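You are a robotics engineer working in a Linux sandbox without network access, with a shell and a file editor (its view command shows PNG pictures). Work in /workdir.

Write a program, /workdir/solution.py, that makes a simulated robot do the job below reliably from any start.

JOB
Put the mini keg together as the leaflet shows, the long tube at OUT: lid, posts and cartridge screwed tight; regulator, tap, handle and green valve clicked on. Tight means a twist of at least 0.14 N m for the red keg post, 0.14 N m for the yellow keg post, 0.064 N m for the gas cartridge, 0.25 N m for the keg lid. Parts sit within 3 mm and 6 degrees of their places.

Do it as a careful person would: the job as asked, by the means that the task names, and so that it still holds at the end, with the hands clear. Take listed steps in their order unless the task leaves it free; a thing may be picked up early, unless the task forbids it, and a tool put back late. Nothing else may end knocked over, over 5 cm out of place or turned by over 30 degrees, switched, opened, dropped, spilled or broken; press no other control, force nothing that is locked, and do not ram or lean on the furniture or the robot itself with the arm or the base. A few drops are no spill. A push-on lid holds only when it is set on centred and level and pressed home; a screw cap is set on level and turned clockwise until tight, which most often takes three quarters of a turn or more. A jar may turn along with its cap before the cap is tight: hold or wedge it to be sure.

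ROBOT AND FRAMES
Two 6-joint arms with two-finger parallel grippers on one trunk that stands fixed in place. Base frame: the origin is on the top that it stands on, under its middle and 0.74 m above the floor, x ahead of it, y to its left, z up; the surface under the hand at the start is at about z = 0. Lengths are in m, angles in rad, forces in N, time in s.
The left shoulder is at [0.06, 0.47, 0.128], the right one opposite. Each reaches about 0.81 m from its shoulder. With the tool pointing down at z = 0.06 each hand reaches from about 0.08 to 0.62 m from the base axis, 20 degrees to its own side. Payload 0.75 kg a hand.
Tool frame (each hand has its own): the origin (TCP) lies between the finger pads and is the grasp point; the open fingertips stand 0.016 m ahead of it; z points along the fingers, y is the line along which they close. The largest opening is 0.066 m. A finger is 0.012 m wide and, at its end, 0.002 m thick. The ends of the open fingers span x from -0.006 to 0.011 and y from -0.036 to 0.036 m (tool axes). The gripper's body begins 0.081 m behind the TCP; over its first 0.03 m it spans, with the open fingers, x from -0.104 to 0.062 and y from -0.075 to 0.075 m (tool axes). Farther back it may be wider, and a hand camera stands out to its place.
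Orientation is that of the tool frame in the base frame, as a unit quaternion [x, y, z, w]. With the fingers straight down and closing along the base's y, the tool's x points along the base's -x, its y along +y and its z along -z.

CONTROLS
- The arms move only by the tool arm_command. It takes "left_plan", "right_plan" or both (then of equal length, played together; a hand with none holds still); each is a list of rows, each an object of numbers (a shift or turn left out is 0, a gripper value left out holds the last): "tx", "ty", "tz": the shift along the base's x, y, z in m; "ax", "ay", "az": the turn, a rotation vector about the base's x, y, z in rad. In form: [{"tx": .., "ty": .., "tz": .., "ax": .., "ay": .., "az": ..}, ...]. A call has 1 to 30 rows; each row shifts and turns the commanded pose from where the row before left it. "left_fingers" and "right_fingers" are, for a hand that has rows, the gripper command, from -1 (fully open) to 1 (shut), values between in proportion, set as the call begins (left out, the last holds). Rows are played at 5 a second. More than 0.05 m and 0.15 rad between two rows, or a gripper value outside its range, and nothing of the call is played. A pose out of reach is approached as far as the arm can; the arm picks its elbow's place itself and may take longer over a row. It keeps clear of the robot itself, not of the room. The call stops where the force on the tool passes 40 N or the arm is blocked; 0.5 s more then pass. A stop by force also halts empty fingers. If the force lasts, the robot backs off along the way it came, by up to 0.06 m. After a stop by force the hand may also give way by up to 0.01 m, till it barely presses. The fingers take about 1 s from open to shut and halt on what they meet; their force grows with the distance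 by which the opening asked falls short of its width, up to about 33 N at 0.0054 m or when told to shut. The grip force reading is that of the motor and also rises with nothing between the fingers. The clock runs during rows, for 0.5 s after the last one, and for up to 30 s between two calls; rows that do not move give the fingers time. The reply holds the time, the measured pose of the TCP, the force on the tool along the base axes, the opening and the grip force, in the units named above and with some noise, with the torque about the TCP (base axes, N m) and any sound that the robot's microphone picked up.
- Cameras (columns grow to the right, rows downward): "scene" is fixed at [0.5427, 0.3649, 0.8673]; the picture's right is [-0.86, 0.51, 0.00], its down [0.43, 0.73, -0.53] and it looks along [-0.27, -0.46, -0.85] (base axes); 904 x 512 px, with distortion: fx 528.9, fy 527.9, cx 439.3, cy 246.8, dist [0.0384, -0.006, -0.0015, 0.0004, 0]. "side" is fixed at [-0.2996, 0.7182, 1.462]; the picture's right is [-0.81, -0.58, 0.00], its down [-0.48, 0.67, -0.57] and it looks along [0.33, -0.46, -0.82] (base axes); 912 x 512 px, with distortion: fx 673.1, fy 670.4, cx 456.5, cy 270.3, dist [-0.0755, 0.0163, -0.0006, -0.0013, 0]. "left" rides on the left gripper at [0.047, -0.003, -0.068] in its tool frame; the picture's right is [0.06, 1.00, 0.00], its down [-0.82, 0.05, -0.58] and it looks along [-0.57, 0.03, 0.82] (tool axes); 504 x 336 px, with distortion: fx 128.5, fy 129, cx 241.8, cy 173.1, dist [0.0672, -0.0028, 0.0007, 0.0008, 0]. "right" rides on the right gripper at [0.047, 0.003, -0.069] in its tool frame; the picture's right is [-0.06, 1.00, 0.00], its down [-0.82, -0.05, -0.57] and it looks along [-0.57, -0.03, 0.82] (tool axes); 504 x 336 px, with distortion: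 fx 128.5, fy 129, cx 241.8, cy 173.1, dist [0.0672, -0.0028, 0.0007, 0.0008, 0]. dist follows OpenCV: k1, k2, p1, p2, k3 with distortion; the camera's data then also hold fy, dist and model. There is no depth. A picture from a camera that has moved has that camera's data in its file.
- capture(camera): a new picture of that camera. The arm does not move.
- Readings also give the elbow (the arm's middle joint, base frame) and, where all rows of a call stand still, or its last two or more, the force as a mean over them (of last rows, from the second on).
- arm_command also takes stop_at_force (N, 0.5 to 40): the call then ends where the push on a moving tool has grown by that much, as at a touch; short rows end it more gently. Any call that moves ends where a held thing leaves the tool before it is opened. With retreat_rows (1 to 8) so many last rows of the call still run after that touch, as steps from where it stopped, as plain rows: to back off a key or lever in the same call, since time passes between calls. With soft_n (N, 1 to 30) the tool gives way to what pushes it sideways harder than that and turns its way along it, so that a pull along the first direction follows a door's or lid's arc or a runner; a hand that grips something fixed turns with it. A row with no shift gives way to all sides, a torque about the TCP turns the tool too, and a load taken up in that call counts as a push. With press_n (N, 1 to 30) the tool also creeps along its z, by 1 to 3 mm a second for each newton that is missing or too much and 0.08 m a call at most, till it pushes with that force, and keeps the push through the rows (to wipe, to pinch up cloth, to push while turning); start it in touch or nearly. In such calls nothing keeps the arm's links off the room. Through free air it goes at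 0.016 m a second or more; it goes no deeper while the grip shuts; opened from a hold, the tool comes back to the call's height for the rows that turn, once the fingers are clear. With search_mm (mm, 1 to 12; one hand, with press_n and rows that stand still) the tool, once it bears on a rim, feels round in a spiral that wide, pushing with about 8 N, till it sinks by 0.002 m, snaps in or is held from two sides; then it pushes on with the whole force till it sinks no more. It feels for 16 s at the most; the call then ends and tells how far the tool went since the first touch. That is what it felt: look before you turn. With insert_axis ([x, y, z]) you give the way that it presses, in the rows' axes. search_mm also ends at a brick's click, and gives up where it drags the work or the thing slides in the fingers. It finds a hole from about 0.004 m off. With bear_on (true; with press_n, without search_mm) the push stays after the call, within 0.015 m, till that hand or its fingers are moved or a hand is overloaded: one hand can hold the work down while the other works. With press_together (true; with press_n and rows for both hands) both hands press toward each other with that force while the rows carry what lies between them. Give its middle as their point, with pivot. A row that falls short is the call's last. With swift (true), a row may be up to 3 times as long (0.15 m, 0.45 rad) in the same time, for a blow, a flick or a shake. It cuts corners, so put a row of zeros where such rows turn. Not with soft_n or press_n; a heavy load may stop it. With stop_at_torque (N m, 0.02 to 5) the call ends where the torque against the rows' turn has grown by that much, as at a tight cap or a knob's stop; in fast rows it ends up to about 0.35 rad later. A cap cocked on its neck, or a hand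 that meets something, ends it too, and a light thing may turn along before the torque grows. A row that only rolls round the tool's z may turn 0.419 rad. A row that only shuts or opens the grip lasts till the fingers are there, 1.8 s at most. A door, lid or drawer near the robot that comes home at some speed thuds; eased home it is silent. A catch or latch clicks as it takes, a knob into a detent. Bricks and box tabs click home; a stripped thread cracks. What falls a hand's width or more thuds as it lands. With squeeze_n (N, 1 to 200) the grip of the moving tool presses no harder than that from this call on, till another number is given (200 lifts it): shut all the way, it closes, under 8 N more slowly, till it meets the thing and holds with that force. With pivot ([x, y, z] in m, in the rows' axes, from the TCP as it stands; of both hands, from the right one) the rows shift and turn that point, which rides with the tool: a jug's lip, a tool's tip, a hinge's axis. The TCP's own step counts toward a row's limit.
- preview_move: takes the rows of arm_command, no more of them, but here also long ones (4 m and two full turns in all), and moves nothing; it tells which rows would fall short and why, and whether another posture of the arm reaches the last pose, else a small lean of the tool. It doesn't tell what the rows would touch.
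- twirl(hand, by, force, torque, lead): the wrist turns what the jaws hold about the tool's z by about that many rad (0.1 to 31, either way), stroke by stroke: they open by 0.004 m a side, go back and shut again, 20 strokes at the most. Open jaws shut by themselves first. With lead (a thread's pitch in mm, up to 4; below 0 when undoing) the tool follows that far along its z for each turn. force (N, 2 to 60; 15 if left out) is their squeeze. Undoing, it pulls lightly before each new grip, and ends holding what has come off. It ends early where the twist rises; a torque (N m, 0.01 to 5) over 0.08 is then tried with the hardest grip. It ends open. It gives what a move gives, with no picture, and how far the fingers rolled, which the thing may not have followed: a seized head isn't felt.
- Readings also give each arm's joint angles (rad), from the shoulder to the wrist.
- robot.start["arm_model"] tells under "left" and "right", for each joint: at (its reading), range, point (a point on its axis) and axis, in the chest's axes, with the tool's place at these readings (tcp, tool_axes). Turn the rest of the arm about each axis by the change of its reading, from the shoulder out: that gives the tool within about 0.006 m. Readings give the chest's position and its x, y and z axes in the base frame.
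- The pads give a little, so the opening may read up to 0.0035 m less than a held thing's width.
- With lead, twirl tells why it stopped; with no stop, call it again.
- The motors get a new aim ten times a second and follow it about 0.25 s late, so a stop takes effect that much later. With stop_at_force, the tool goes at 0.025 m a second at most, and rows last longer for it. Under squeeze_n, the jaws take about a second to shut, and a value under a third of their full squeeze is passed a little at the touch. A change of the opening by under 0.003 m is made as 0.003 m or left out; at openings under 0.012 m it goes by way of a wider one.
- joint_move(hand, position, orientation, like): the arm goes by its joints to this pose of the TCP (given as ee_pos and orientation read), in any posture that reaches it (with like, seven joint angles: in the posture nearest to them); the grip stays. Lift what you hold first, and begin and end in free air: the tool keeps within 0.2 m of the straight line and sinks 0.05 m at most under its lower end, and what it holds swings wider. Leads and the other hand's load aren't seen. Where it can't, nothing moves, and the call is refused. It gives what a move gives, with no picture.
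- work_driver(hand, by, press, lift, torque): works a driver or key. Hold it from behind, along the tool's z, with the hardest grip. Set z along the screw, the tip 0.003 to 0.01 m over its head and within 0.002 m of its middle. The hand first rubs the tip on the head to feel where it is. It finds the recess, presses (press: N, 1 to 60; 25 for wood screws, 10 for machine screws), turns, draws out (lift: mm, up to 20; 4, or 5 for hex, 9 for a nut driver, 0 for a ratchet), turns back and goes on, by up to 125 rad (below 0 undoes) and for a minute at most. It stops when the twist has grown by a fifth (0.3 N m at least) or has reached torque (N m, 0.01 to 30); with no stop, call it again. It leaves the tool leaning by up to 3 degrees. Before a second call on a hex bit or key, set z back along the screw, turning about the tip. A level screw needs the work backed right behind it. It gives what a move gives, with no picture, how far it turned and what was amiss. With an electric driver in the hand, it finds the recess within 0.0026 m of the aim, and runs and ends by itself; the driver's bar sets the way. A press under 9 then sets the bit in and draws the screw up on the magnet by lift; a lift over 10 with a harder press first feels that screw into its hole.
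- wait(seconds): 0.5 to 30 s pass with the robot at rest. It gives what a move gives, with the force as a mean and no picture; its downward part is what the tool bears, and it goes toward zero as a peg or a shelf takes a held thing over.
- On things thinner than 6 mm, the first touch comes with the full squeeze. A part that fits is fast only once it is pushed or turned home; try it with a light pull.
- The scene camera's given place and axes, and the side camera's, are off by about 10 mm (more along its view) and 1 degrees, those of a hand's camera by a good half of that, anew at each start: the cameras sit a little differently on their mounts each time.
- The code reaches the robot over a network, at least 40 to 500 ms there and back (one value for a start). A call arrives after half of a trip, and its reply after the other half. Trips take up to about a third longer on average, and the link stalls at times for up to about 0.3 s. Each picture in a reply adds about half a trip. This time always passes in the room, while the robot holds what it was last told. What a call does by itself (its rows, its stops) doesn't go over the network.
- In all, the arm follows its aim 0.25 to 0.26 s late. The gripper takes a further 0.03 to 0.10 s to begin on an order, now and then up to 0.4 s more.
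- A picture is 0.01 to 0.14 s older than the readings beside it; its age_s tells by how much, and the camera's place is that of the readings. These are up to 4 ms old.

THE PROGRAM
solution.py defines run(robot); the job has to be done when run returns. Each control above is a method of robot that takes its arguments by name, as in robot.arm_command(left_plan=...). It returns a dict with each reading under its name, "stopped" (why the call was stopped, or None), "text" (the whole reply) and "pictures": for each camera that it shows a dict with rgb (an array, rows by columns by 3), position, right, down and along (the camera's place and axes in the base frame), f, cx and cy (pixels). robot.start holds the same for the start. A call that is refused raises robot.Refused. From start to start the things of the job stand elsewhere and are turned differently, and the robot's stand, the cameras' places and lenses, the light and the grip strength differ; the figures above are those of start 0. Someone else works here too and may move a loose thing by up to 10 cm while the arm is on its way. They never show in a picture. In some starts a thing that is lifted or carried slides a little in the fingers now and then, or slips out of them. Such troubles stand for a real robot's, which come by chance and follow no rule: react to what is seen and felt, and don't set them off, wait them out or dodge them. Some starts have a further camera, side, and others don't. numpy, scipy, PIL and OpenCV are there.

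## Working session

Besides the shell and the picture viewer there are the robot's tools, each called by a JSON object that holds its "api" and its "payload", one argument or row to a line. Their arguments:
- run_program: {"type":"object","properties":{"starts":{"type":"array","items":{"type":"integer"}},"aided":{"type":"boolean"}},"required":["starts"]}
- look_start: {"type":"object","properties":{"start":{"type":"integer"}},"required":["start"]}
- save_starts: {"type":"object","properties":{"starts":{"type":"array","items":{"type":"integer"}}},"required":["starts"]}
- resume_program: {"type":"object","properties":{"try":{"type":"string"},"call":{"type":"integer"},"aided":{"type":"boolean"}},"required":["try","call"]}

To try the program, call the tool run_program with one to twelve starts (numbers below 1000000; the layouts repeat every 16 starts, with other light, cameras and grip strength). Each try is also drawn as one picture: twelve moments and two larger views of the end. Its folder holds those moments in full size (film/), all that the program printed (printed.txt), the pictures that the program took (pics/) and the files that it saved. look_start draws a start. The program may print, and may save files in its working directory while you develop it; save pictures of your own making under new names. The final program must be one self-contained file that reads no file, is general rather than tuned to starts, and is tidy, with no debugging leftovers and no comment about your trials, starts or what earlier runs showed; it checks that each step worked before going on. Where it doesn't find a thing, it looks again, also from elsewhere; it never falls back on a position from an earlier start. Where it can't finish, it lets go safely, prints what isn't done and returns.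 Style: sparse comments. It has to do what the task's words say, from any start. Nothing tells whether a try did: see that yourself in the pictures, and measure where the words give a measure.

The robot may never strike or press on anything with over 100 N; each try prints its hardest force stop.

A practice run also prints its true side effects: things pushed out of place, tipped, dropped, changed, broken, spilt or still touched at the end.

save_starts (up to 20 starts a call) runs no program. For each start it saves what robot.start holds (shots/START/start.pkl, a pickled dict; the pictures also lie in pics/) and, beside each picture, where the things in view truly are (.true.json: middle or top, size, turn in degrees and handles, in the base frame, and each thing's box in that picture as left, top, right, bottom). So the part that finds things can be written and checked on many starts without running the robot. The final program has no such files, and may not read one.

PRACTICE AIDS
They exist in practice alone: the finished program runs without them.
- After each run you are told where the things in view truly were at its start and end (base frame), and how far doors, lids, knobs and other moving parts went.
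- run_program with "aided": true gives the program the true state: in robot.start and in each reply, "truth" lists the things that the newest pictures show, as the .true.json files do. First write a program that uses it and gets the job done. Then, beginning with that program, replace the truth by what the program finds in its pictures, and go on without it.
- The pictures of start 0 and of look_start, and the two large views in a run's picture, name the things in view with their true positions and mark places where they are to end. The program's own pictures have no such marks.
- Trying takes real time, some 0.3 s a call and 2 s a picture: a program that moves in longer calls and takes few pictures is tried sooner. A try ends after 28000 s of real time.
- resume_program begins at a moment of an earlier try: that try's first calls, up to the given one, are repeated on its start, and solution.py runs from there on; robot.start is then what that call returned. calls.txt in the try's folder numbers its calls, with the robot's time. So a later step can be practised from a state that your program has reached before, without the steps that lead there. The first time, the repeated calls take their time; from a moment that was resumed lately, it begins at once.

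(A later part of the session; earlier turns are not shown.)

```bash
cd /workdir && cat src/00_geometry.py src/10_vision.py src/30_kinds.py src/90_run.py
```

```text
"""Puts the mini keg together with two arms, guided by their hand cameras."""
import functools
import itertools

import cv2
import numpy as np
from scipy.spatial import ConvexHull

MM = 1e-3
DEG = np.pi / 180
UP = np.array([0., 0., 1.])
X, Y, Z = range(3)


class Trouble(Exception):
    """A step didn't work out."""


MISHAPS = Trouble, ValueError, IndexError


# ---------------------------------------------------------------- geometry

def norm(v):
    return np.linalg.norm(v, axis=-1)


def unit(v):
    return np.asarray(v, float) / (norm(v)[..., None] + 1e-12)


def wrap(angle):
    return (angle + np.pi) % (2 * np.pi) - np.pi


def turn(axis, angle):
    R = np.zeros(np.shape(angle) + (3, 3))
    i, j = (axis + 1) % 3, (axis + 2) % 3
    R[..., axis, axis] = 1
    R[..., i, i] = R[..., j, j] = np.cos(angle)
    R[..., j, i] = np.sin(angle)
    R[..., i, j] = -np.sin(angle)
    return R


def rotation(vector):
    return cv2.Rodrigues(np.array(vector, float))[0]


def rotvec(R):
    sine = np.array([R[2, 1] - R[1, 2], R[0, 2] - R[2, 0], R[1, 0] - R[0, 1]]) / 2
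    cosine = (np.trace(R) - 1) / 2
    if cosine < -0.9:
        return cv2.Rodrigues(np.array(R))[0].ravel()
    return unit(sine) * np.arctan2(norm(sine), cosine)


def angle_between(a, b):
    return np.arctan2(norm(np.cross(a, b)), np.sum(np.multiply(a, b), -1))


def frame(R=np.eye(3), p=(0., 0., 0.)):
    T = np.zeros(np.broadcast_shapes(np.shape(R)[:-2], np.shape(p)[:-1]) + (4, 4))
    T[..., :3, :3], T[..., :3, 3], T[..., 3, 3] = R, p, 1
    return T


def shift(x=0., y=0., z=0.):
    return frame(p=np.stack(np.broadcast_arrays(x, y, z), -1))


def spin(angle):
    return frame(turn(Z, angle))


def inverse(T):
    R = np.swapaxes(T[..., :3, :3], -1, -2)
    return frame(R, -(R @ T[..., :3, 3:])[..., 0])


def carry(T, points):
    """Points (n x 3, or a single one) taken through one frame or a stack of frames."""
    if np.ndim(points) == 1:
        return T[..., :3, :3] @ np.asarray(points, float) + T[..., :3, 3]
    offset = T[:3, 3] if T.ndim == 2 else T[..., None, :3, 3]
    return points @ np.swapaxes(T[..., :3, :3], -1, -2) + offset


def nudged(T, step, about):
    """T shifted by step[:3] and turned by step[3:] about a point, all in the outer axes."""
    R = rotation(step[3:])
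    return frame(R, about + step[:3] - R @ about) @ T


def difference(A, B, about):
    """The step for which nudged(A, step, about) is B."""
    D = B @ inverse(A)
    return np.r_[carry(D, about) - about, rotvec(D[:3, :3])]


def ring(radius, count, z=0.):
    a = np.arange(count) * 2 * np.pi / count
    return np.stack([radius * np.cos(a), radius * np.sin(a), np.full(count, z)], 1)


def grid(*axes):
    return np.stack(np.meshgrid(*axes, indexing='ij'), -1).reshape(-1, len(axes))


def span(reach, step):
    return np.arange(-round(reach / step), round(reach / step) + 1) * step


def ramp(value, zero, one):
    return np.clip((value - zero) / (one - zero), 0, 1)


def bend(a, b):
    """The least rotation that takes direction a to direction b."""
    return rotation(unit(np.cross(a, b)) * angle_between(a, b))
# ---------------------------------------------------------------- pictures and edge models

class Picture:
    def __init__(self, data):
        self.rgb = data['rgb']
        self.size = np.array(self.rgb.shape[1::-1])
        self.focal = np.array([data['f'], data.get('fy', data['f'])])
        self.centre = np.array([data['cx'], data['cy']])
        self.dist = data.get('dist', np.zeros(5))
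        u, _, v = np.linalg.svd(np.array([data['right'], data['down'], data['along']]).T)
        self.pose = frame(u @ v, data['position'])
        self.free = np.ones(self.rgb.shape[:2], np.uint8)
        self.hands, self.loads = [], []

    @property
    def eye(self):
        return self.pose[:3, 3]

    def pixels(self, Q):
        z = np.maximum(Q[..., 2], 1e-4)
        x, y = np.clip(Q[..., 0] / z, -2.6, 2.6), np.clip(Q[..., 1] / z, -2.6, 2.6)
        k1, k2, p1, p2, k3 = self.dist
        r = x * x + y * y
        u = x * k + 2 * p1 * x * y + p2 * (r + 2 * x * x)
        v = y * k + 2 * p2 * x * y + p1 * (r + 2 * y * y)
        return np.stack([u, v], -1) * self.focal + self.centre

    def project(self, P):
        return self.pixels((P - self.eye) @ self.pose[:3, :3])

    def rays(self, uv):
        Q = np.ones(np.shape(uv)[:-1] + (3,))
        Q[..., :2] = (uv - self.centre) / self.focal
        for _ in range(20):
            Q[..., :2] += 0.7 * (uv - self.pixels(Q)) / self.focal
        return unit(Q @ self.pose[:3, :3].T)

    def on_level(self, uv, z):
        d = self.rays(uv)
        return self.eye + d * ((z - self.eye[2]) / np.minimum(d[..., 2], -1e-3))[..., None]

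    def shows(self, uv):
        inside = ((uv > 3) & (uv < self.size - 4)).all(-1)
        return inside & (sample(self.free, uv, cv2.INTER_NEAREST) > 0)

    @functools.lru_cache(8)
    def gradient(self):
        """Slopes of brightness and colour, along u and along v."""
        r, g, b = cv2.split(cv2.GaussianBlur(self.rgb.astype(np.float32), (0, 0), 0.6))
        F = cv2.merge([(r + g + b) / 120, (r - b) / 40, (2 * g - r - b) / 60])
        return cv2.Scharr(F, -1, 1, 0) / 32, cv2.Scharr(F, -1, 0, 1) / 32

    @functools.lru_cache(24)
    def tint(self):
        """Per pixel: log brightness, redness and yellowness, each against the table's wood."""
        r, g, b = cv2.split(np.log(cv2.GaussianBlur(self.rgb.astype(np.float32), (0, 0), 0.5) + 12))
        image = cv2.merge([(r + g + b) / 3, r - g, g - b])
        uv = self.project(grid(np.arange(0.05, 0.6, 0.01), np.arange(-0.6, 0.33, 0.01), [0]))
        wood = sample(image, uv[self.shows(uv)])
        wood = wood[wood[:, 1] + wood[:, 2] > 0.3]
        return image - np.float32(np.median(wood, 0) if len(wood) > 50 else [4.9, 0.28, 0.4])

    def slope(self, uv, normal, sign=0):
        """Strength of an edge across normal; with sign, only of one that brightens that way."""
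        du, dv = (sample(g, uv) for g in self.gradient())
        across = du * normal[..., :1] + dv * normal[..., 1:]
        along = du * normal[..., 1:] - dv * normal[..., :1]
        strength = np.maximum(norm(across) - 0.7 * norm(along), 0)
        return strength * (sign * across[..., 0] >= 0)


def sample(image, uv, mode=cv2.INTER_LINEAR):
    flat = np.asarray(uv, np.float32).reshape(-1, 2)
    count = len(flat)
    flat = np.resize(flat, (count // 512 + 1, 512, 2))
    out = cv2.remap(image, flat, None, mode, borderMode=cv2.BORDER_REPLICATE)
    return out.reshape((-1,) + image.shape[2:])[:count].reshape(np.shape(uv)[:-1] + image.shape[2:])


class Lathe:
    """A body of revolution. Its profile (r, z in mm) runs up the outside and down any bore.

    The rims listed in soft only show against the background."""

    def __init__(self, profile, colour=None, place=np.eye(4), soft=()):
        self.v = np.array(profile, float) * MM
        self.place, self.colour, self.soft = place, colour, soft
        self.d = np.diff(self.v, axis=0)
        self.n = unit(self.d[:, ::-1] * [1, -1])
        self.middle = carry(place, [0, 0, self.v[:, 1].mean()])

    def outline(self, eye, step):
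        """Points, with their tangents, on the rims and contours that face the eye."""
        c = carry(inverse(self.place), eye)
        rho, phi = np.hypot(c[0], c[1]), np.arctan2(c[1], c[0])
        limit = (self.n * self.v[:-1]).sum(1) - self.n[:, 1] * c[2]
        points, tangents = [np.zeros((0, 3))], [np.zeros((0, 3))]
        for i in np.flatnonzero(self.v[:, 0]):
            way = ring(1, int(np.clip(2 * np.pi * self.v[i, 0] / step, 8, 120)))
            a, b = max(i - 1, 0), min(i, len(self.n) - 1)
            fa, fb = (self.n[k, 0] * (way @ c) > limit[k] for k in (a, b))
            convex = self.n[a, 0] * self.n[b, 1] >= self.n[a, 1] * self.n[b, 0]
            way = way[(fa ^ fb) & convex if i in self.soft else fa | fb if convex else fa & fb]
            points.append(way * self.v[i, 0] + UP * self.v[i, 1])
            tangents.append(way[:, [1, 0, 2]] * [-1, 1, 0])
        for i in range(len(self.n)):
            count = int(norm(self.d[i]) / step + 0.3)
            if not count or abs(limit[i]) >= self.n[i, 0] * rho:
                continue
            rz = self.v[i] + self.d[i] * (np.arange(count)[:, None] + 0.5) / count
            for a in phi + np.array([1, -1]) * np.arccos(limit[i] / (self.n[i, 0] * rho)):
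                plane = np.array([[np.cos(a), np.sin(a), 0], UP])
                points.append(rz @ plane)
                tangents.append(np.tile(unit(self.d[i]) @ plane, (count, 1)))
        return carry(self.place, np.vstack(points)), np.vstack(tangents) @ self.place[:3, :3].T

    def surface(self, step):
        """Evenly spread points of the outer faces, with their normals."""
        points, normals = [], []
        for v, d, n in zip(self.v, self.d, self.n):
            count = int(norm(d) / step) + 1 if n[0] > -0.1 else 0
            for r, z in v + d * (np.arange(count)[:, None] + 0.5) / max(count, 1):
                way = ring(1, int(2 * np.pi * r * norm(d) / count / step ** 2) + 2)
                points.append(way * r + UP * z)
                normals.append(way * n[0] + UP * n[1])
        return carry(self.place, np.vstack(points)), np.vstack(normals) @ self.place[:3, :3].T

    def corners(self, count=12):
        return carry(self.place, np.vstack([ring(r, count, z) for r, z in self.v if r > 0]))

    def hit(self, eye, rays):
        """How far each ray gets before it meets the body."""
        c, d = carry(inverse(self.place), eye), rays @ self.place[:3, :3]
        (r0, z0), (dr, dz) = self.v[:-1].T, self.d.T
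        flat = np.abs(dz) < 1e-7
        k = np.where(flat, 0, dr / np.where(flat, 1, dz))
        dd, cd, cc = (d[:, :2] ** 2).sum(1)[:, None], (d[:, :2] @ c[:2])[:, None], c[:2] @ c[:2]
        e, g = r0 + k * (c[2] - z0), k * d[:, 2:]
        with np.errstate(all='ignore'):
            t = (z0 - c[2]) / d[:, 2:]
            u = (np.sqrt(cc + 2 * t * cd + t * t * dd) - r0) / dr
            best = np.where(flat & (t > 0) & (u >= 0) & (u <= 1), t, np.inf)
            A, B = dd - g * g, cd - e * g
            root = np.sqrt(B * B - A * (cc - e * e))
            for t in ((-B - root) / A, (-B + root) / A):
                u = (c[2] + t * d[:, 2:] - z0) / dz
                best = np.where(~flat & (t > 0) & (u >= 0) & (u <= 1) & (t < best), t, best)
        return best.min(1)


class Lines:
    """Straight edges between corners (mm); they hide nothing."""

    def __init__(self, corners, closed=True):
        self.v = np.array(list(corners) + list(corners[:1] if closed else []), float) * MM
        self.middle = self.v.mean(0)

    def outline(self, eye, step):
        points, tangents = [], []
        for a, b in zip(self.v, self.v[1:]):
            count = int(np.clip(norm(b - a) / step, 2, 40))
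            points.append(a + (b - a) * np.arange(1, count + 1)[:, None] / (count + 1))
            tangents.append(np.tile(unit(b - a), (count, 1)))
        return np.vstack(points), np.vstack(tangents)

    def hit(self, eye, rays):
        return np.full(len(rays), np.inf)


class Hull:
    """The convex body round some points, grown by a margin."""

    def __init__(self, points, margin=0.):
        planes = np.unique(ConvexHull(points).equations.round(6), axis=0)
        self.normals, self.offsets = planes[:, :3], margin - planes[:, 3]

    def hit(self, eye, rays):
        slope = rays @ self.normals.T
        with np.errstate(all='ignore'):
            t = (self.offsets - self.normals @ eye) / slope
        near, far = np.where(slope < 0, t, -np.inf).max(1), np.where(slope >= 0, t, np.inf).min(1)
        return np.where((near < far) & (near > 0), near, np.inf)


class Block(Hull):
    """A box that stands on z = 0 (sizes in mm); the edges of its top are what shows."""

    def __init__(self, x, y, z):
        super().__init__(grid([-x / 2, x / 2], [-y / 2, y / 2], [0, z]) * MM)
        top = rectangle(0, 0, z, x / 2, y / 2)
        self.middle, self.outline = top.middle, top.outline


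def rectangle(x, y, z, half_x, half_y):
    return Lines([(x + a * half_x, y + b * half_y, z) for a, b in ((-1, -1), (1, -1), (1, 1), (-1, 1))])


def hidden(eye, points, blockers):
    """Which points lie behind one of the (bodies, pose) pairs."""
    out = np.zeros(len(points), bool)
    for bodies, T in blockers:
        back = inverse(T)
        origin = carry(back, eye)
        way = carry(back, points) - origin
        for body in bodies:
            out |= body.hit(origin, unit(way)) < norm(way) - 0.6 * MM
    return out


def edge_points(picture, bodies, T, blockers=(), spacing=2.5):
    """The edges of bodies at pose T that the picture can show: points and tangents."""
    eye = carry(inverse(T), picture.eye)
    found = [b.outline(eye, spacing * max(norm(eye - b.middle), 0.03) / picture.focal[0])
             for b in bodies]
    P = carry(T, np.vstack([p for p, _ in found]))
    t = np.vstack([t for _, t in found]) @ T[:3, :3].T
    keep = picture.shows(picture.project(P))
    P, t = P[keep], t[keep]
    keep = ~hidden(picture.eye, P, [(bodies, T), *blockers, *picture.hands])
    return P[keep], t[keep]


def edge_normals(picture, P, t):
    uv = picture.project(P)
    way = unit(picture.project(P + 1e-4 * t) - uv)
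    return uv, way[..., ::-1] * [-1, 1]


def nearest_edges(picture, uv, normal, reach, sign=0):
    """For each point, the offset in pixels to the likeliest edge along its normal, and its strength."""
    s = span(reach + 0.5, 0.5)
    g = picture.slope(uv[:, None] + s[:, None] * normal[:, None], normal[:, None], sign)
    left, mid, right = g[:, :-2], g[:, 1:-1], g[:, 2:]
    peaks = np.where((mid >= left) & (mid > right), mid, 0)
    k = (np.sqrt(peaks) * np.exp(-(s[1:-1] / reach) ** 2)).argmax(1)
    at = np.arange(len(k)), k
    bend = np.minimum(left[at] - 2 * mid[at] + right[at], -1e-9)
    return s[k + 1] + 0.5 * np.clip(0.5 * (left[at] - right[at]) / bend, -0.5, 0.5), peaks[at]


class Match:
    """Model edges set against those of one picture, as a linear problem in the model's pose."""

    def __init__(self, picture, P, t, about, reach, sign=0):
        self.uv, normal = edge_normals(picture, P, t)
        self.offset, strength = nearest_edges(picture, self.uv, normal, reach, sign)
        self.trust = np.clip(strength / 0.2, 0, 1) ** 2
        self.reach = reach
        pull = np.stack([((picture.project(P + 1e-5 * e) - self.uv) * normal).sum(1) / 1e-5
                         for e in np.eye(3)], 1)
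        self.J = np.hstack([pull, np.cross(P - about, pull)])

    def equations(self, step, slack):
        """Normal equations; slack is how far the camera may be off its place (m, rad)."""
        miss = self.offset - self.J @ step
        weight = self.trust / (1 + (miss / (0.3 * self.reach)) ** 2)
        H, b = self.J.T @ (self.J * weight[:, None]), self.J.T @ (weight * self.offset)
        ease = np.linalg.inv(np.eye(6) + H * np.repeat(slack, 3) ** 2)
        return ease @ H, ease @ b

    def support(self, step):
        return self.trust * np.exp(-((self.offset - self.J @ step) / 0.8) ** 2)


class Fit:
    """A pose fitted to edges in one or more pictures.

    edges(picture, T) gives the model's edge points; doubt (6 deviations along axes) is how far
    the pose may stray from T while it turns about the model's point pivot."""

    def __init__(self, pictures, edges, T, pivot, doubt, reaches=(4, 3, 2, 1.5), axes=np.eye(3),
                 slack=(0, 0), sign=0, start=None):
        basis = np.kron(np.eye(2), axes)
        prior = basis @ np.diag(1 / np.square(doubt)) @ basis.T
        self.pose = T if start is None else start
        for reach in reaches:
            about = carry(self.pose, pivot)
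            matches = [Match(p, *edges(p, self.pose), about, reach, sign) for p in pictures]
            home, step = difference(self.pose, T, about), np.zeros(6)
            for _ in range(5):
                self.H, b = (sum(e) for e in zip(*(m.equations(step, slack) for m in matches)))
                step = np.linalg.solve(self.H + prior, b + prior @ home)
            self.pose = nudged(self.pose, step, about)
        self.about = carry(self.pose, pivot)
        self.alone = nudged(self.pose, np.linalg.solve(self.H + prior / 100, b - self.H @ step),
                            self.about)
        self.spread = np.sqrt(np.diag(np.linalg.inv(self.H + prior)))
        support = np.concatenate([m.support(step) for m in matches])
        self.count = len(support)
        self.score = support.sum() / (self.count + 5)


def likeliest(pictures, edges, T, moves, count=3, sign=0):
    """Of the poses moves @ T, those that bring the most edges onto edges in the pictures."""
    score = np.zeros(len(moves))
    for picture in pictures:
        P, t = edges(picture, T)
        uv, normal = edge_normals(picture, carry(moves, P), t @ np.swapaxes(moves[:, :3, :3], 1, 2))
        score += (np.minimum(picture.slope(uv, normal, sign), 0.3) * picture.shows(uv)).sum(1)
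    return moves[np.argsort(-score)[:count]] @ T
# ---------------------------------------------------------------- the things of the job

class Solid:
    """A box, or a cylinder along its z, that the arms keep clear of."""

    def __init__(self, place, half, round=False, bore=-1.):
        self.place, self.half, self.round, self.bore = place, np.array(half), round, bore

    def distance(self, points, T=np.eye(4)):
        P = np.abs(carry(inverse(T @ self.place), points))
        a, b, c = (P[..., k] - self.half[k] for k in range(3))
        if self.round:
            radius = np.hypot(P[..., 0], P[..., 1])
            a, b = radius - self.half[0], self.bore - radius
        outside = np.sqrt(sum(np.maximum(d, 0) ** 2 for d in (a, b, c)))
        return outside + np.minimum(np.maximum(np.maximum(a, b), c), 0)


def drum(radius, z0, z1, place=np.eye(4)):
    half = np.array([radius, radius, (z1 - z0) / 2]) * MM
    return Solid(place @ shift(z=(z0 + z1) / 2 * MM), half, round=True)


def box(low, high, place=np.eye(4)):
    low, high = np.array(low) * MM, np.array(high) * MM
    return Solid(place @ frame(p=(low + high) / 2), (high - low) / 2)


def rod(start, end, radius, colour, soft=()):
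    length = norm(np.subtract(end, start))
    return Lathe([(0, 0), (radius, 0), (radius, length), (0, length)], colour,
                 frame(bend(UP, np.subtract(end, start)), np.array(start) * MM), soft)


def filling(body):
    """Cylinders that fill the outside of a turned body."""
    return [drum(max(a[0], b[0]), a[1], b[1], body.place)
            for a, b in zip(body.v / MM, body.v[1:] / MM) if b[1] > a[1]]


class Kind:
    """The shape of a thing: bodies give its edges, solids its bulk."""

    def __init__(self, name, bodies, solids, middle=(0, 0, 0), rests=(np.eye(4),)):
        self.name, self.bodies, self.solids, self.rests = name, bodies, solids, rests
        self.middle, self.holes, self.holds = np.array(middle) * MM, np.zeros((0, 3)), ()


class Part(Kind):
    """A part, upright on z = 0 as it is to sit.

    lies: (tilt, roll in degrees, likelihood) of the ways it rests;
    grips: (height, width, the hand's shift along its y), in mm."""

    def __init__(self, name, bodies, lies, grips, squeeze=200.):
        self.squeeze, self.odds = squeeze, [odds for _, _, odds in lies]
        self.skin = np.vstack([body.corners() for body in bodies])
        self.height, self.foot = self.skin[:, 2].max(), norm(self.skin[self.skin[:, 2] < MM]).max()
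        self.grips = np.array(grips) * MM
        turns = [turn(Y, tilt * DEG) @ turn(Z, roll * DEG) for tilt, roll, _ in lies]
        axis_middle = UP * self.height / 2
        rests = [frame(R, -(R @ axis_middle) * [1, 1, 0] - UP * (self.skin @ R[2]).min()) for R in turns]
        super().__init__(name, bodies, sum(map(filling, bodies), []), axis_middle / MM, rests)
        step = np.sqrt(self.height * np.ptp(self.skin[:, 0])) / 4.5
        self.coats = [(body.colour, *body.surface(step / (1 + (body.colour == 'steel'))))
                      for body in bodies]
        self.round = all(np.array_equal(body.place, np.eye(4)) for body in bodies)
        self.stands = self.height < 4 * self.foot


class Thing:
    taken_from = None

    def __init__(self, kind, pose):
        self.kind, self.pose = kind, pose

    @property
    def middle(self):
        return carry(self.pose, self.kind.middle)

    def distance(self, points):
        return np.min([s.distance(points, self.pose) for s in self.kind.solids], axis=0)


def obstacle(name, *solids):
    return Thing(Kind(name, [], solids), np.eye(4))


def tube(name, length):
    profile = [(0, 0), (3.8, 0), (3.8, length - 2), (7, length - 2), (7, length), (3, length), (3, length - 1)]
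    shaft, flange = Lathe(profile[:3], 'mirror', soft=(2,)), Lathe(profile[2:], 'steel', soft=(0, 4))
    return Part(name, [shaft, flange], [(0, 0, 1), (90 - 183 / length, 0, 0.8)], [(length - 1, 14, 0), (length - 17, 7.6, 0)])


def post(name, colour):
    profile = [(0, 13), (8.2, 13), (8.2, 0), (12.9, 0), (12.9, 14.2), (8.7, 14.2), (8.7, 32.8), (3, 32.8),
               (3, 20)]
    return Part(name, [Lathe(profile, colour, soft=(1, 8))], [(90, 0, 1), (0, 0, 1), (180, 0, 0.8)],
                [(9, 25.8, 0), (25, 17.4, 0)])


def coupler(colour):
    return Lathe([(0, 17), (9.4, 17), (9.4, 0), (15, 0), (15, 17.5), (12.5, 17.5), (12.5, 31), (0, 31)],
                 colour, soft=(1,))


def block(name, x, y, z, holes, floor, holds):
    rims = [Lines(ring(r, 8, z) + [along, 0, 0]) for along, r in holes]
    kind = Kind(name, [Block(x, y, z), *rims], [box((-x / 2, -y / 2, 0), (x / 2, y / 2, z))], (0, 0, z))
    kind.holes, kind.holds = np.array([(along, 0, floor) for along, _ in holes]) * MM, holds
    return kind


DECK, PORT_X, PORT_TOP, NECK_TOP, LID_TOP = 114., 58., 124., 126., 132.
LABEL = np.array([47.5, -34., DECK])
PORT = [(7, DECK), (7, PORT_TOP), (4.7, PORT_TOP), (4.7, 90)]
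KEG = Kind('keg', [
    Lathe([(0, 0), (87.6, 0), (87.6, 12), (86, 12), (86, 109.6), (82.2, DECK), (18.2, DECK),
           (18.2, NECK_TOP), (16.2, NECK_TOP), (16.2, 60)], soft=(2, 3, 9)),
    *(Lathe(PORT, place=shift(side * PORT_X * MM), soft=(3,)) for side in (-1, 1)),
    *(rectangle(*LABEL * [side, 1, 1], 12.2, 7) for side in (-1, 1))],
    [drum(88, 0, 14), drum(86, 0, DECK), drum(18, 0, NECK_TOP),
     *(drum(7, 0, PORT_TOP, shift(side * PORT_X * MM)) for side in (-1, 1))], (0, 0, DECK))
KEG_BULK = Lathe([(0, 0), (90, 0), (90, DECK), (0, DECK)])

LEAN = frame(turn(Y, 30 * DEG))
LEAFLET = Kind('leaflet', [Lines(carry(LEAN, np.array(
    [(0, -210, 310), (0, -210, 0), (0, 210, 0), (0, 210, 310)])), closed=False)],
    [box((0, -212, 0), (120, 212, 315), LEAN)])

# Another job's battery, leads, jar and leaflet, from between the plugs of its blue lead.
OTHER_KIT = Kind('other kit', [], [
    box((-260, -110, 0), (-194, 8, 39)), box((-240, -132, 0), (-214, 30, 9)), box((-183, -170, 0), (29, 30, 9)),
    box((-260, 45, 0), (300, 300, 140)), box((10, 25, 0), (300, 300, 300))])

GASKET = Part('gasket', [Lathe([(20.2, 0), (27, 0), (27, 6), (20.2, 6), (20.2, 0)], 'orange', soft=(4,))],
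              [(0, 0, 1)], [(4.5, 7.6, 23.2), (4.5, 7.6, -23.2)], 15.)
GASKET.solids[0].bore = 20.2 * MM
LID = Part('lid', [Lathe([(19.5, 0), (26.8, 0), (26.8, 14)], 'mirror', soft=(2,)),
                   Lathe([(26.8, 14), (5, 14), (5, 8)], 'steel', soft=(2,))],
           [(0, 0, 1)], [(9, 53.6, 0)])
VALVE = Part('green valve', [Lathe([(0, 0), (4.6, 0), (4.6, 6), (8.7, 6), (8.7, 20.8), (7.5, 22), (0, 22)],
                                   'green', soft=(4, 5))], [(90, 0, 1), (0, 0, 0.8), (180, 0, 0.8)], [(16, 17.4, 0)])
SHORT_TUBE, LONG_TUBE = tube('short tube', 36), tube('long tube', 106)
POPPET = Part('poppet', [Lathe([(0, 0), (2.7, 0), (2.7, 6), (5, 6), (5, 17)], 'mirror', soft=(2, 4)),
                         Lathe([(5, 17), (5, 19), (3, 22), (3, 25), (0, 25)], 'steel', soft=(0, 2))],
              [(0, 0, 1), (90, 0, 0.8)], [(15, 10, 0)])
RED_POST, YELLOW_POST = post('red post', 'red'), post('yellow post', 'yellow')
REGULATOR = Part('regulator', [
    coupler('steel'), Lathe([(9.6, 31), (9.6, 40), (4.8, 40), (4.8, 32), (0, 32)], 'steel', soft=(3,)),
    rod((0, -12, 34), (0, -22, 34), 13.2, 'black')], [(98.5, -7, 1), (98.5, 187, 1), (0, 0, 0.9)], [(11, 30, 0), (26, 25, 0), (27, 34.5, -4.75), (27, 34.5, 4.75)])
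TAP = Part('tap', [
    coupler('black'), rod((0, 0, 31), (0, 0, 41), 2.8, 'steel', (1,)),
    rod((0, -12, 24), (0, -35.5, 24), 2.7, 'steel', (1, 2)), rod((0, -35.5, 24), (0, -47, 11.5), 2.7, 'steel', (1,))],
    [(98, 14, 1), (98, 166, 1), (0, 0, 0.9)], [(11, 30, 0), (26, 25, 0)])
HANDLE = Part('handle', [Lathe([(0, 9), (4, 9), (4, 0), (9.6, 0), (9.6, 10), (12, 44), (9, 50), (0, 50)],
                               'brown', soft=(1,))], [(87, 0, 1), (0, 0, 0.9)], [(40, 23.6, 0)])
CARTRIDGE = Part('cartridge', [Lathe([(0, 0), (4, 0), (4, 8), (8.9, 18.3), (8.9, 56), (4.8, 64), (0, 64)],
                                     'gold', soft=(2, 3, 4))], [(90, 0, 1)], [(36, 17.8, 0), (50, 17.8, 0)])
BLOCKS = [block('tube block', 150, 60, 22, [(-54, 4.5), (-18, 4.5), (18, 3.2), (54, 3.2)], 4,
                (SHORT_TUBE, LONG_TUBE)),
          block('cartridge block', 50, 50, 30, [(0, 9.5)], 4, (CARTRIDGE,)),
          block('valve block', 44, 44, 16, [(0, 5)], 10, (VALVE,))]
TUBE_BLOCK, CARTRIDGE_BLOCK, VALVE_BLOCK = BLOCKS
PARTS = [GASKET, LID, VALVE, SHORT_TUBE, LONG_TUBE, POPPET, POPPET, RED_POST, YELLOW_POST, REGULATOR, TAP,
         HANDLE, CARTRIDGE]
def clear_away(world, bench):
    """Sets down whatever is still held and takes both hands away."""
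    for arm in world.arms:
        try:
            if bench:
                bench.free_hand(arm)
            if arm.load:
                bench.set_aside(arm)
            park(arm)
        except MISHAPS as trouble:
            print(f'The {arm.side} hand could not be cleared: {trouble}')


def run(robot):
    world, bench, left = World(robot), None, list(STEPS)
    try:
        bench = Bench(world)
        while left:
            bench.complete(left[0])
            left.pop(0)
    except MISHAPS as trouble:
        print(f'Stopped: {trouble}. Not done:', ', '.join(step.kind.name for step in left))
    clear_away(world, bench)
```

```bash
cd /workdir && grep -n "note(\|shown(\|log\b\|print(" src/*.py | cut -c1-170
```

```text
src/10_vision.py:56:        """Per pixel: log brightness, redness and yellowness, each against the table's wood."""
src/10_vision.py:57:        r, g, b = cv2.split(np.log(cv2.GaussianBlur(self.rgb.astype(np.float32), (0, 0), 0.5) + 12))
src/40_arm.py:338:        if reply.get('heard'): note('HEARD', reply['heard'])
src/55_parts.py:204:    note('block', kind.name, sorted([round(f[0], 2) for f in fits])[::-1])
src/60_survey.py:76:        note(arm.side, 'calib', np.median(miss), miss.max(), len(miss), min(f.score for _, f in sights))
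src/65_scene.py:7:def note(*words):
src/65_scene.py:11:def shown(name, picture, *fits):
src/65_scene.py:68:        note('keg', fit.score, fit.count, difference(self.keg.pose, fit.pose, fit.about) * 1e3)
src/65_scene.py:118:                note('look', kind.name, place * 1e3, 'NOTHING')
src/65_scene.py:121:            note('look', kind.name, place * 1e3, guess.score, guess.middle * 1e3, guess.pose[2, 2], guess)
src/65_scene.py:122:            shown('look', pictures[-1], (kind, guess.pose))
src/65_scene.py:142:        note('SEARCH', kind.name)
src/80_handle.py:25:        note('load', len(pictures), fit.score, difference(plan.grip, inverse(tool) @ fit.pose, about) * 1e3,
src/80_handle.py:30:            note('SLID', way)
src/80_handle.py:37:        note('fit', score, difference(before, part.pose, part.middle) * 1e3)
src/80_handle.py:38:        shown('pick', pictures[-1], (part.kind, part.pose))
src/80_handle.py:71:        note('shut', arm.opening * 1e3, plan.width * 1e3, arm.read('grasp_force'))
src/80_handle.py:84:        note('close', self.close_in(part, plan) * 1e3)
src/80_handle.py:88:        shown('held', picture, (part.kind, self.sight_load([picture]).pose))
src/80_handle.py:131:            note('====', kind.name, plan.arm.side, 'cost', plan.cost, 'lean', plan.lean / DEG, 'depth', plan.depth * 1e3,
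src/80_handle.py:138:            note('relay', cost, first.cost, first.arm.side, first.lean / DEG, pose[:3, 3] * 1e3)
src/85_steps.py:67:            note('watch', value, (eyes[k] - point) * 1e3, angle_between(eyes[k] - point, own - point) / DEG)
src/85_steps.py:84:        for picture in pictures: shown('aim' + picture.arm.side[0], picture, (arm.load.kind, load.pose), (KEG, keg))
src/85_steps.py:117:                note('upright', angle_between((arm.pose @ arm.grip)[:3, 2], UP) / DEG)
src/85_steps.py:125:            note('try', aside[:2] * 1e3, 'from', before * 1e3, 'to', landed * 1e3, 'mouth', step.mouth * 1e3, arm.read('wrist_force'), landed[2] < ste
src/85_steps.py:139:        note('IN seen', off * 1e3)
src/85_steps.py:148:            note('sink', (arm.pose[:3, 3] - start[:3, 3]) * 1e3, arm.read('wrist_force'))
src/85_steps.py:157:            note('press', force, arm.read('wrist_force'))
src/85_steps.py:170:        note('pat', (arm.pose[:3, 3] - down[:3, 3]) * 1e3, arm.read('wrist_force'))
src/85_steps.py:190:        note('sits', kind.name, score, bare.score, len(pictures), difference(T, fit.pose, fit.about) * 1e3)
src/85_steps.py:191:        for picture in pictures[-2:]: shown('sits' + picture.arm.side[0], picture, (kind, fit.pose))
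src/85_steps.py:210:        note('stroke', arm.side, plan.cost, plan.arc / DEG, plan.lean / DEG)
src/85_steps.py:247:        angle, opening, log = 0., arm.opening, []
src/85_steps.py:265:            log.append(f'{"S" * int(stopped)}{"X" * int(slipped)}{part.torques[-1] * 100:.0f}/{arm.read("wrist_force")[2]:.0f}')
src/85_steps.py:268:        note('stroke', ' '.join(log), arm.opening * 1e3, 'turns', part.turns, part.tight)
src/85_steps.py:340:                note('TROUBLE', trouble)
src/90_run.py:11:            print(f'The {arm.side} hand could not be cleared: {trouble}')
src/90_run.py:22:        print(f'Stopped: {trouble}. Not done:', ', '.join(step.kind.name for step in left))
```

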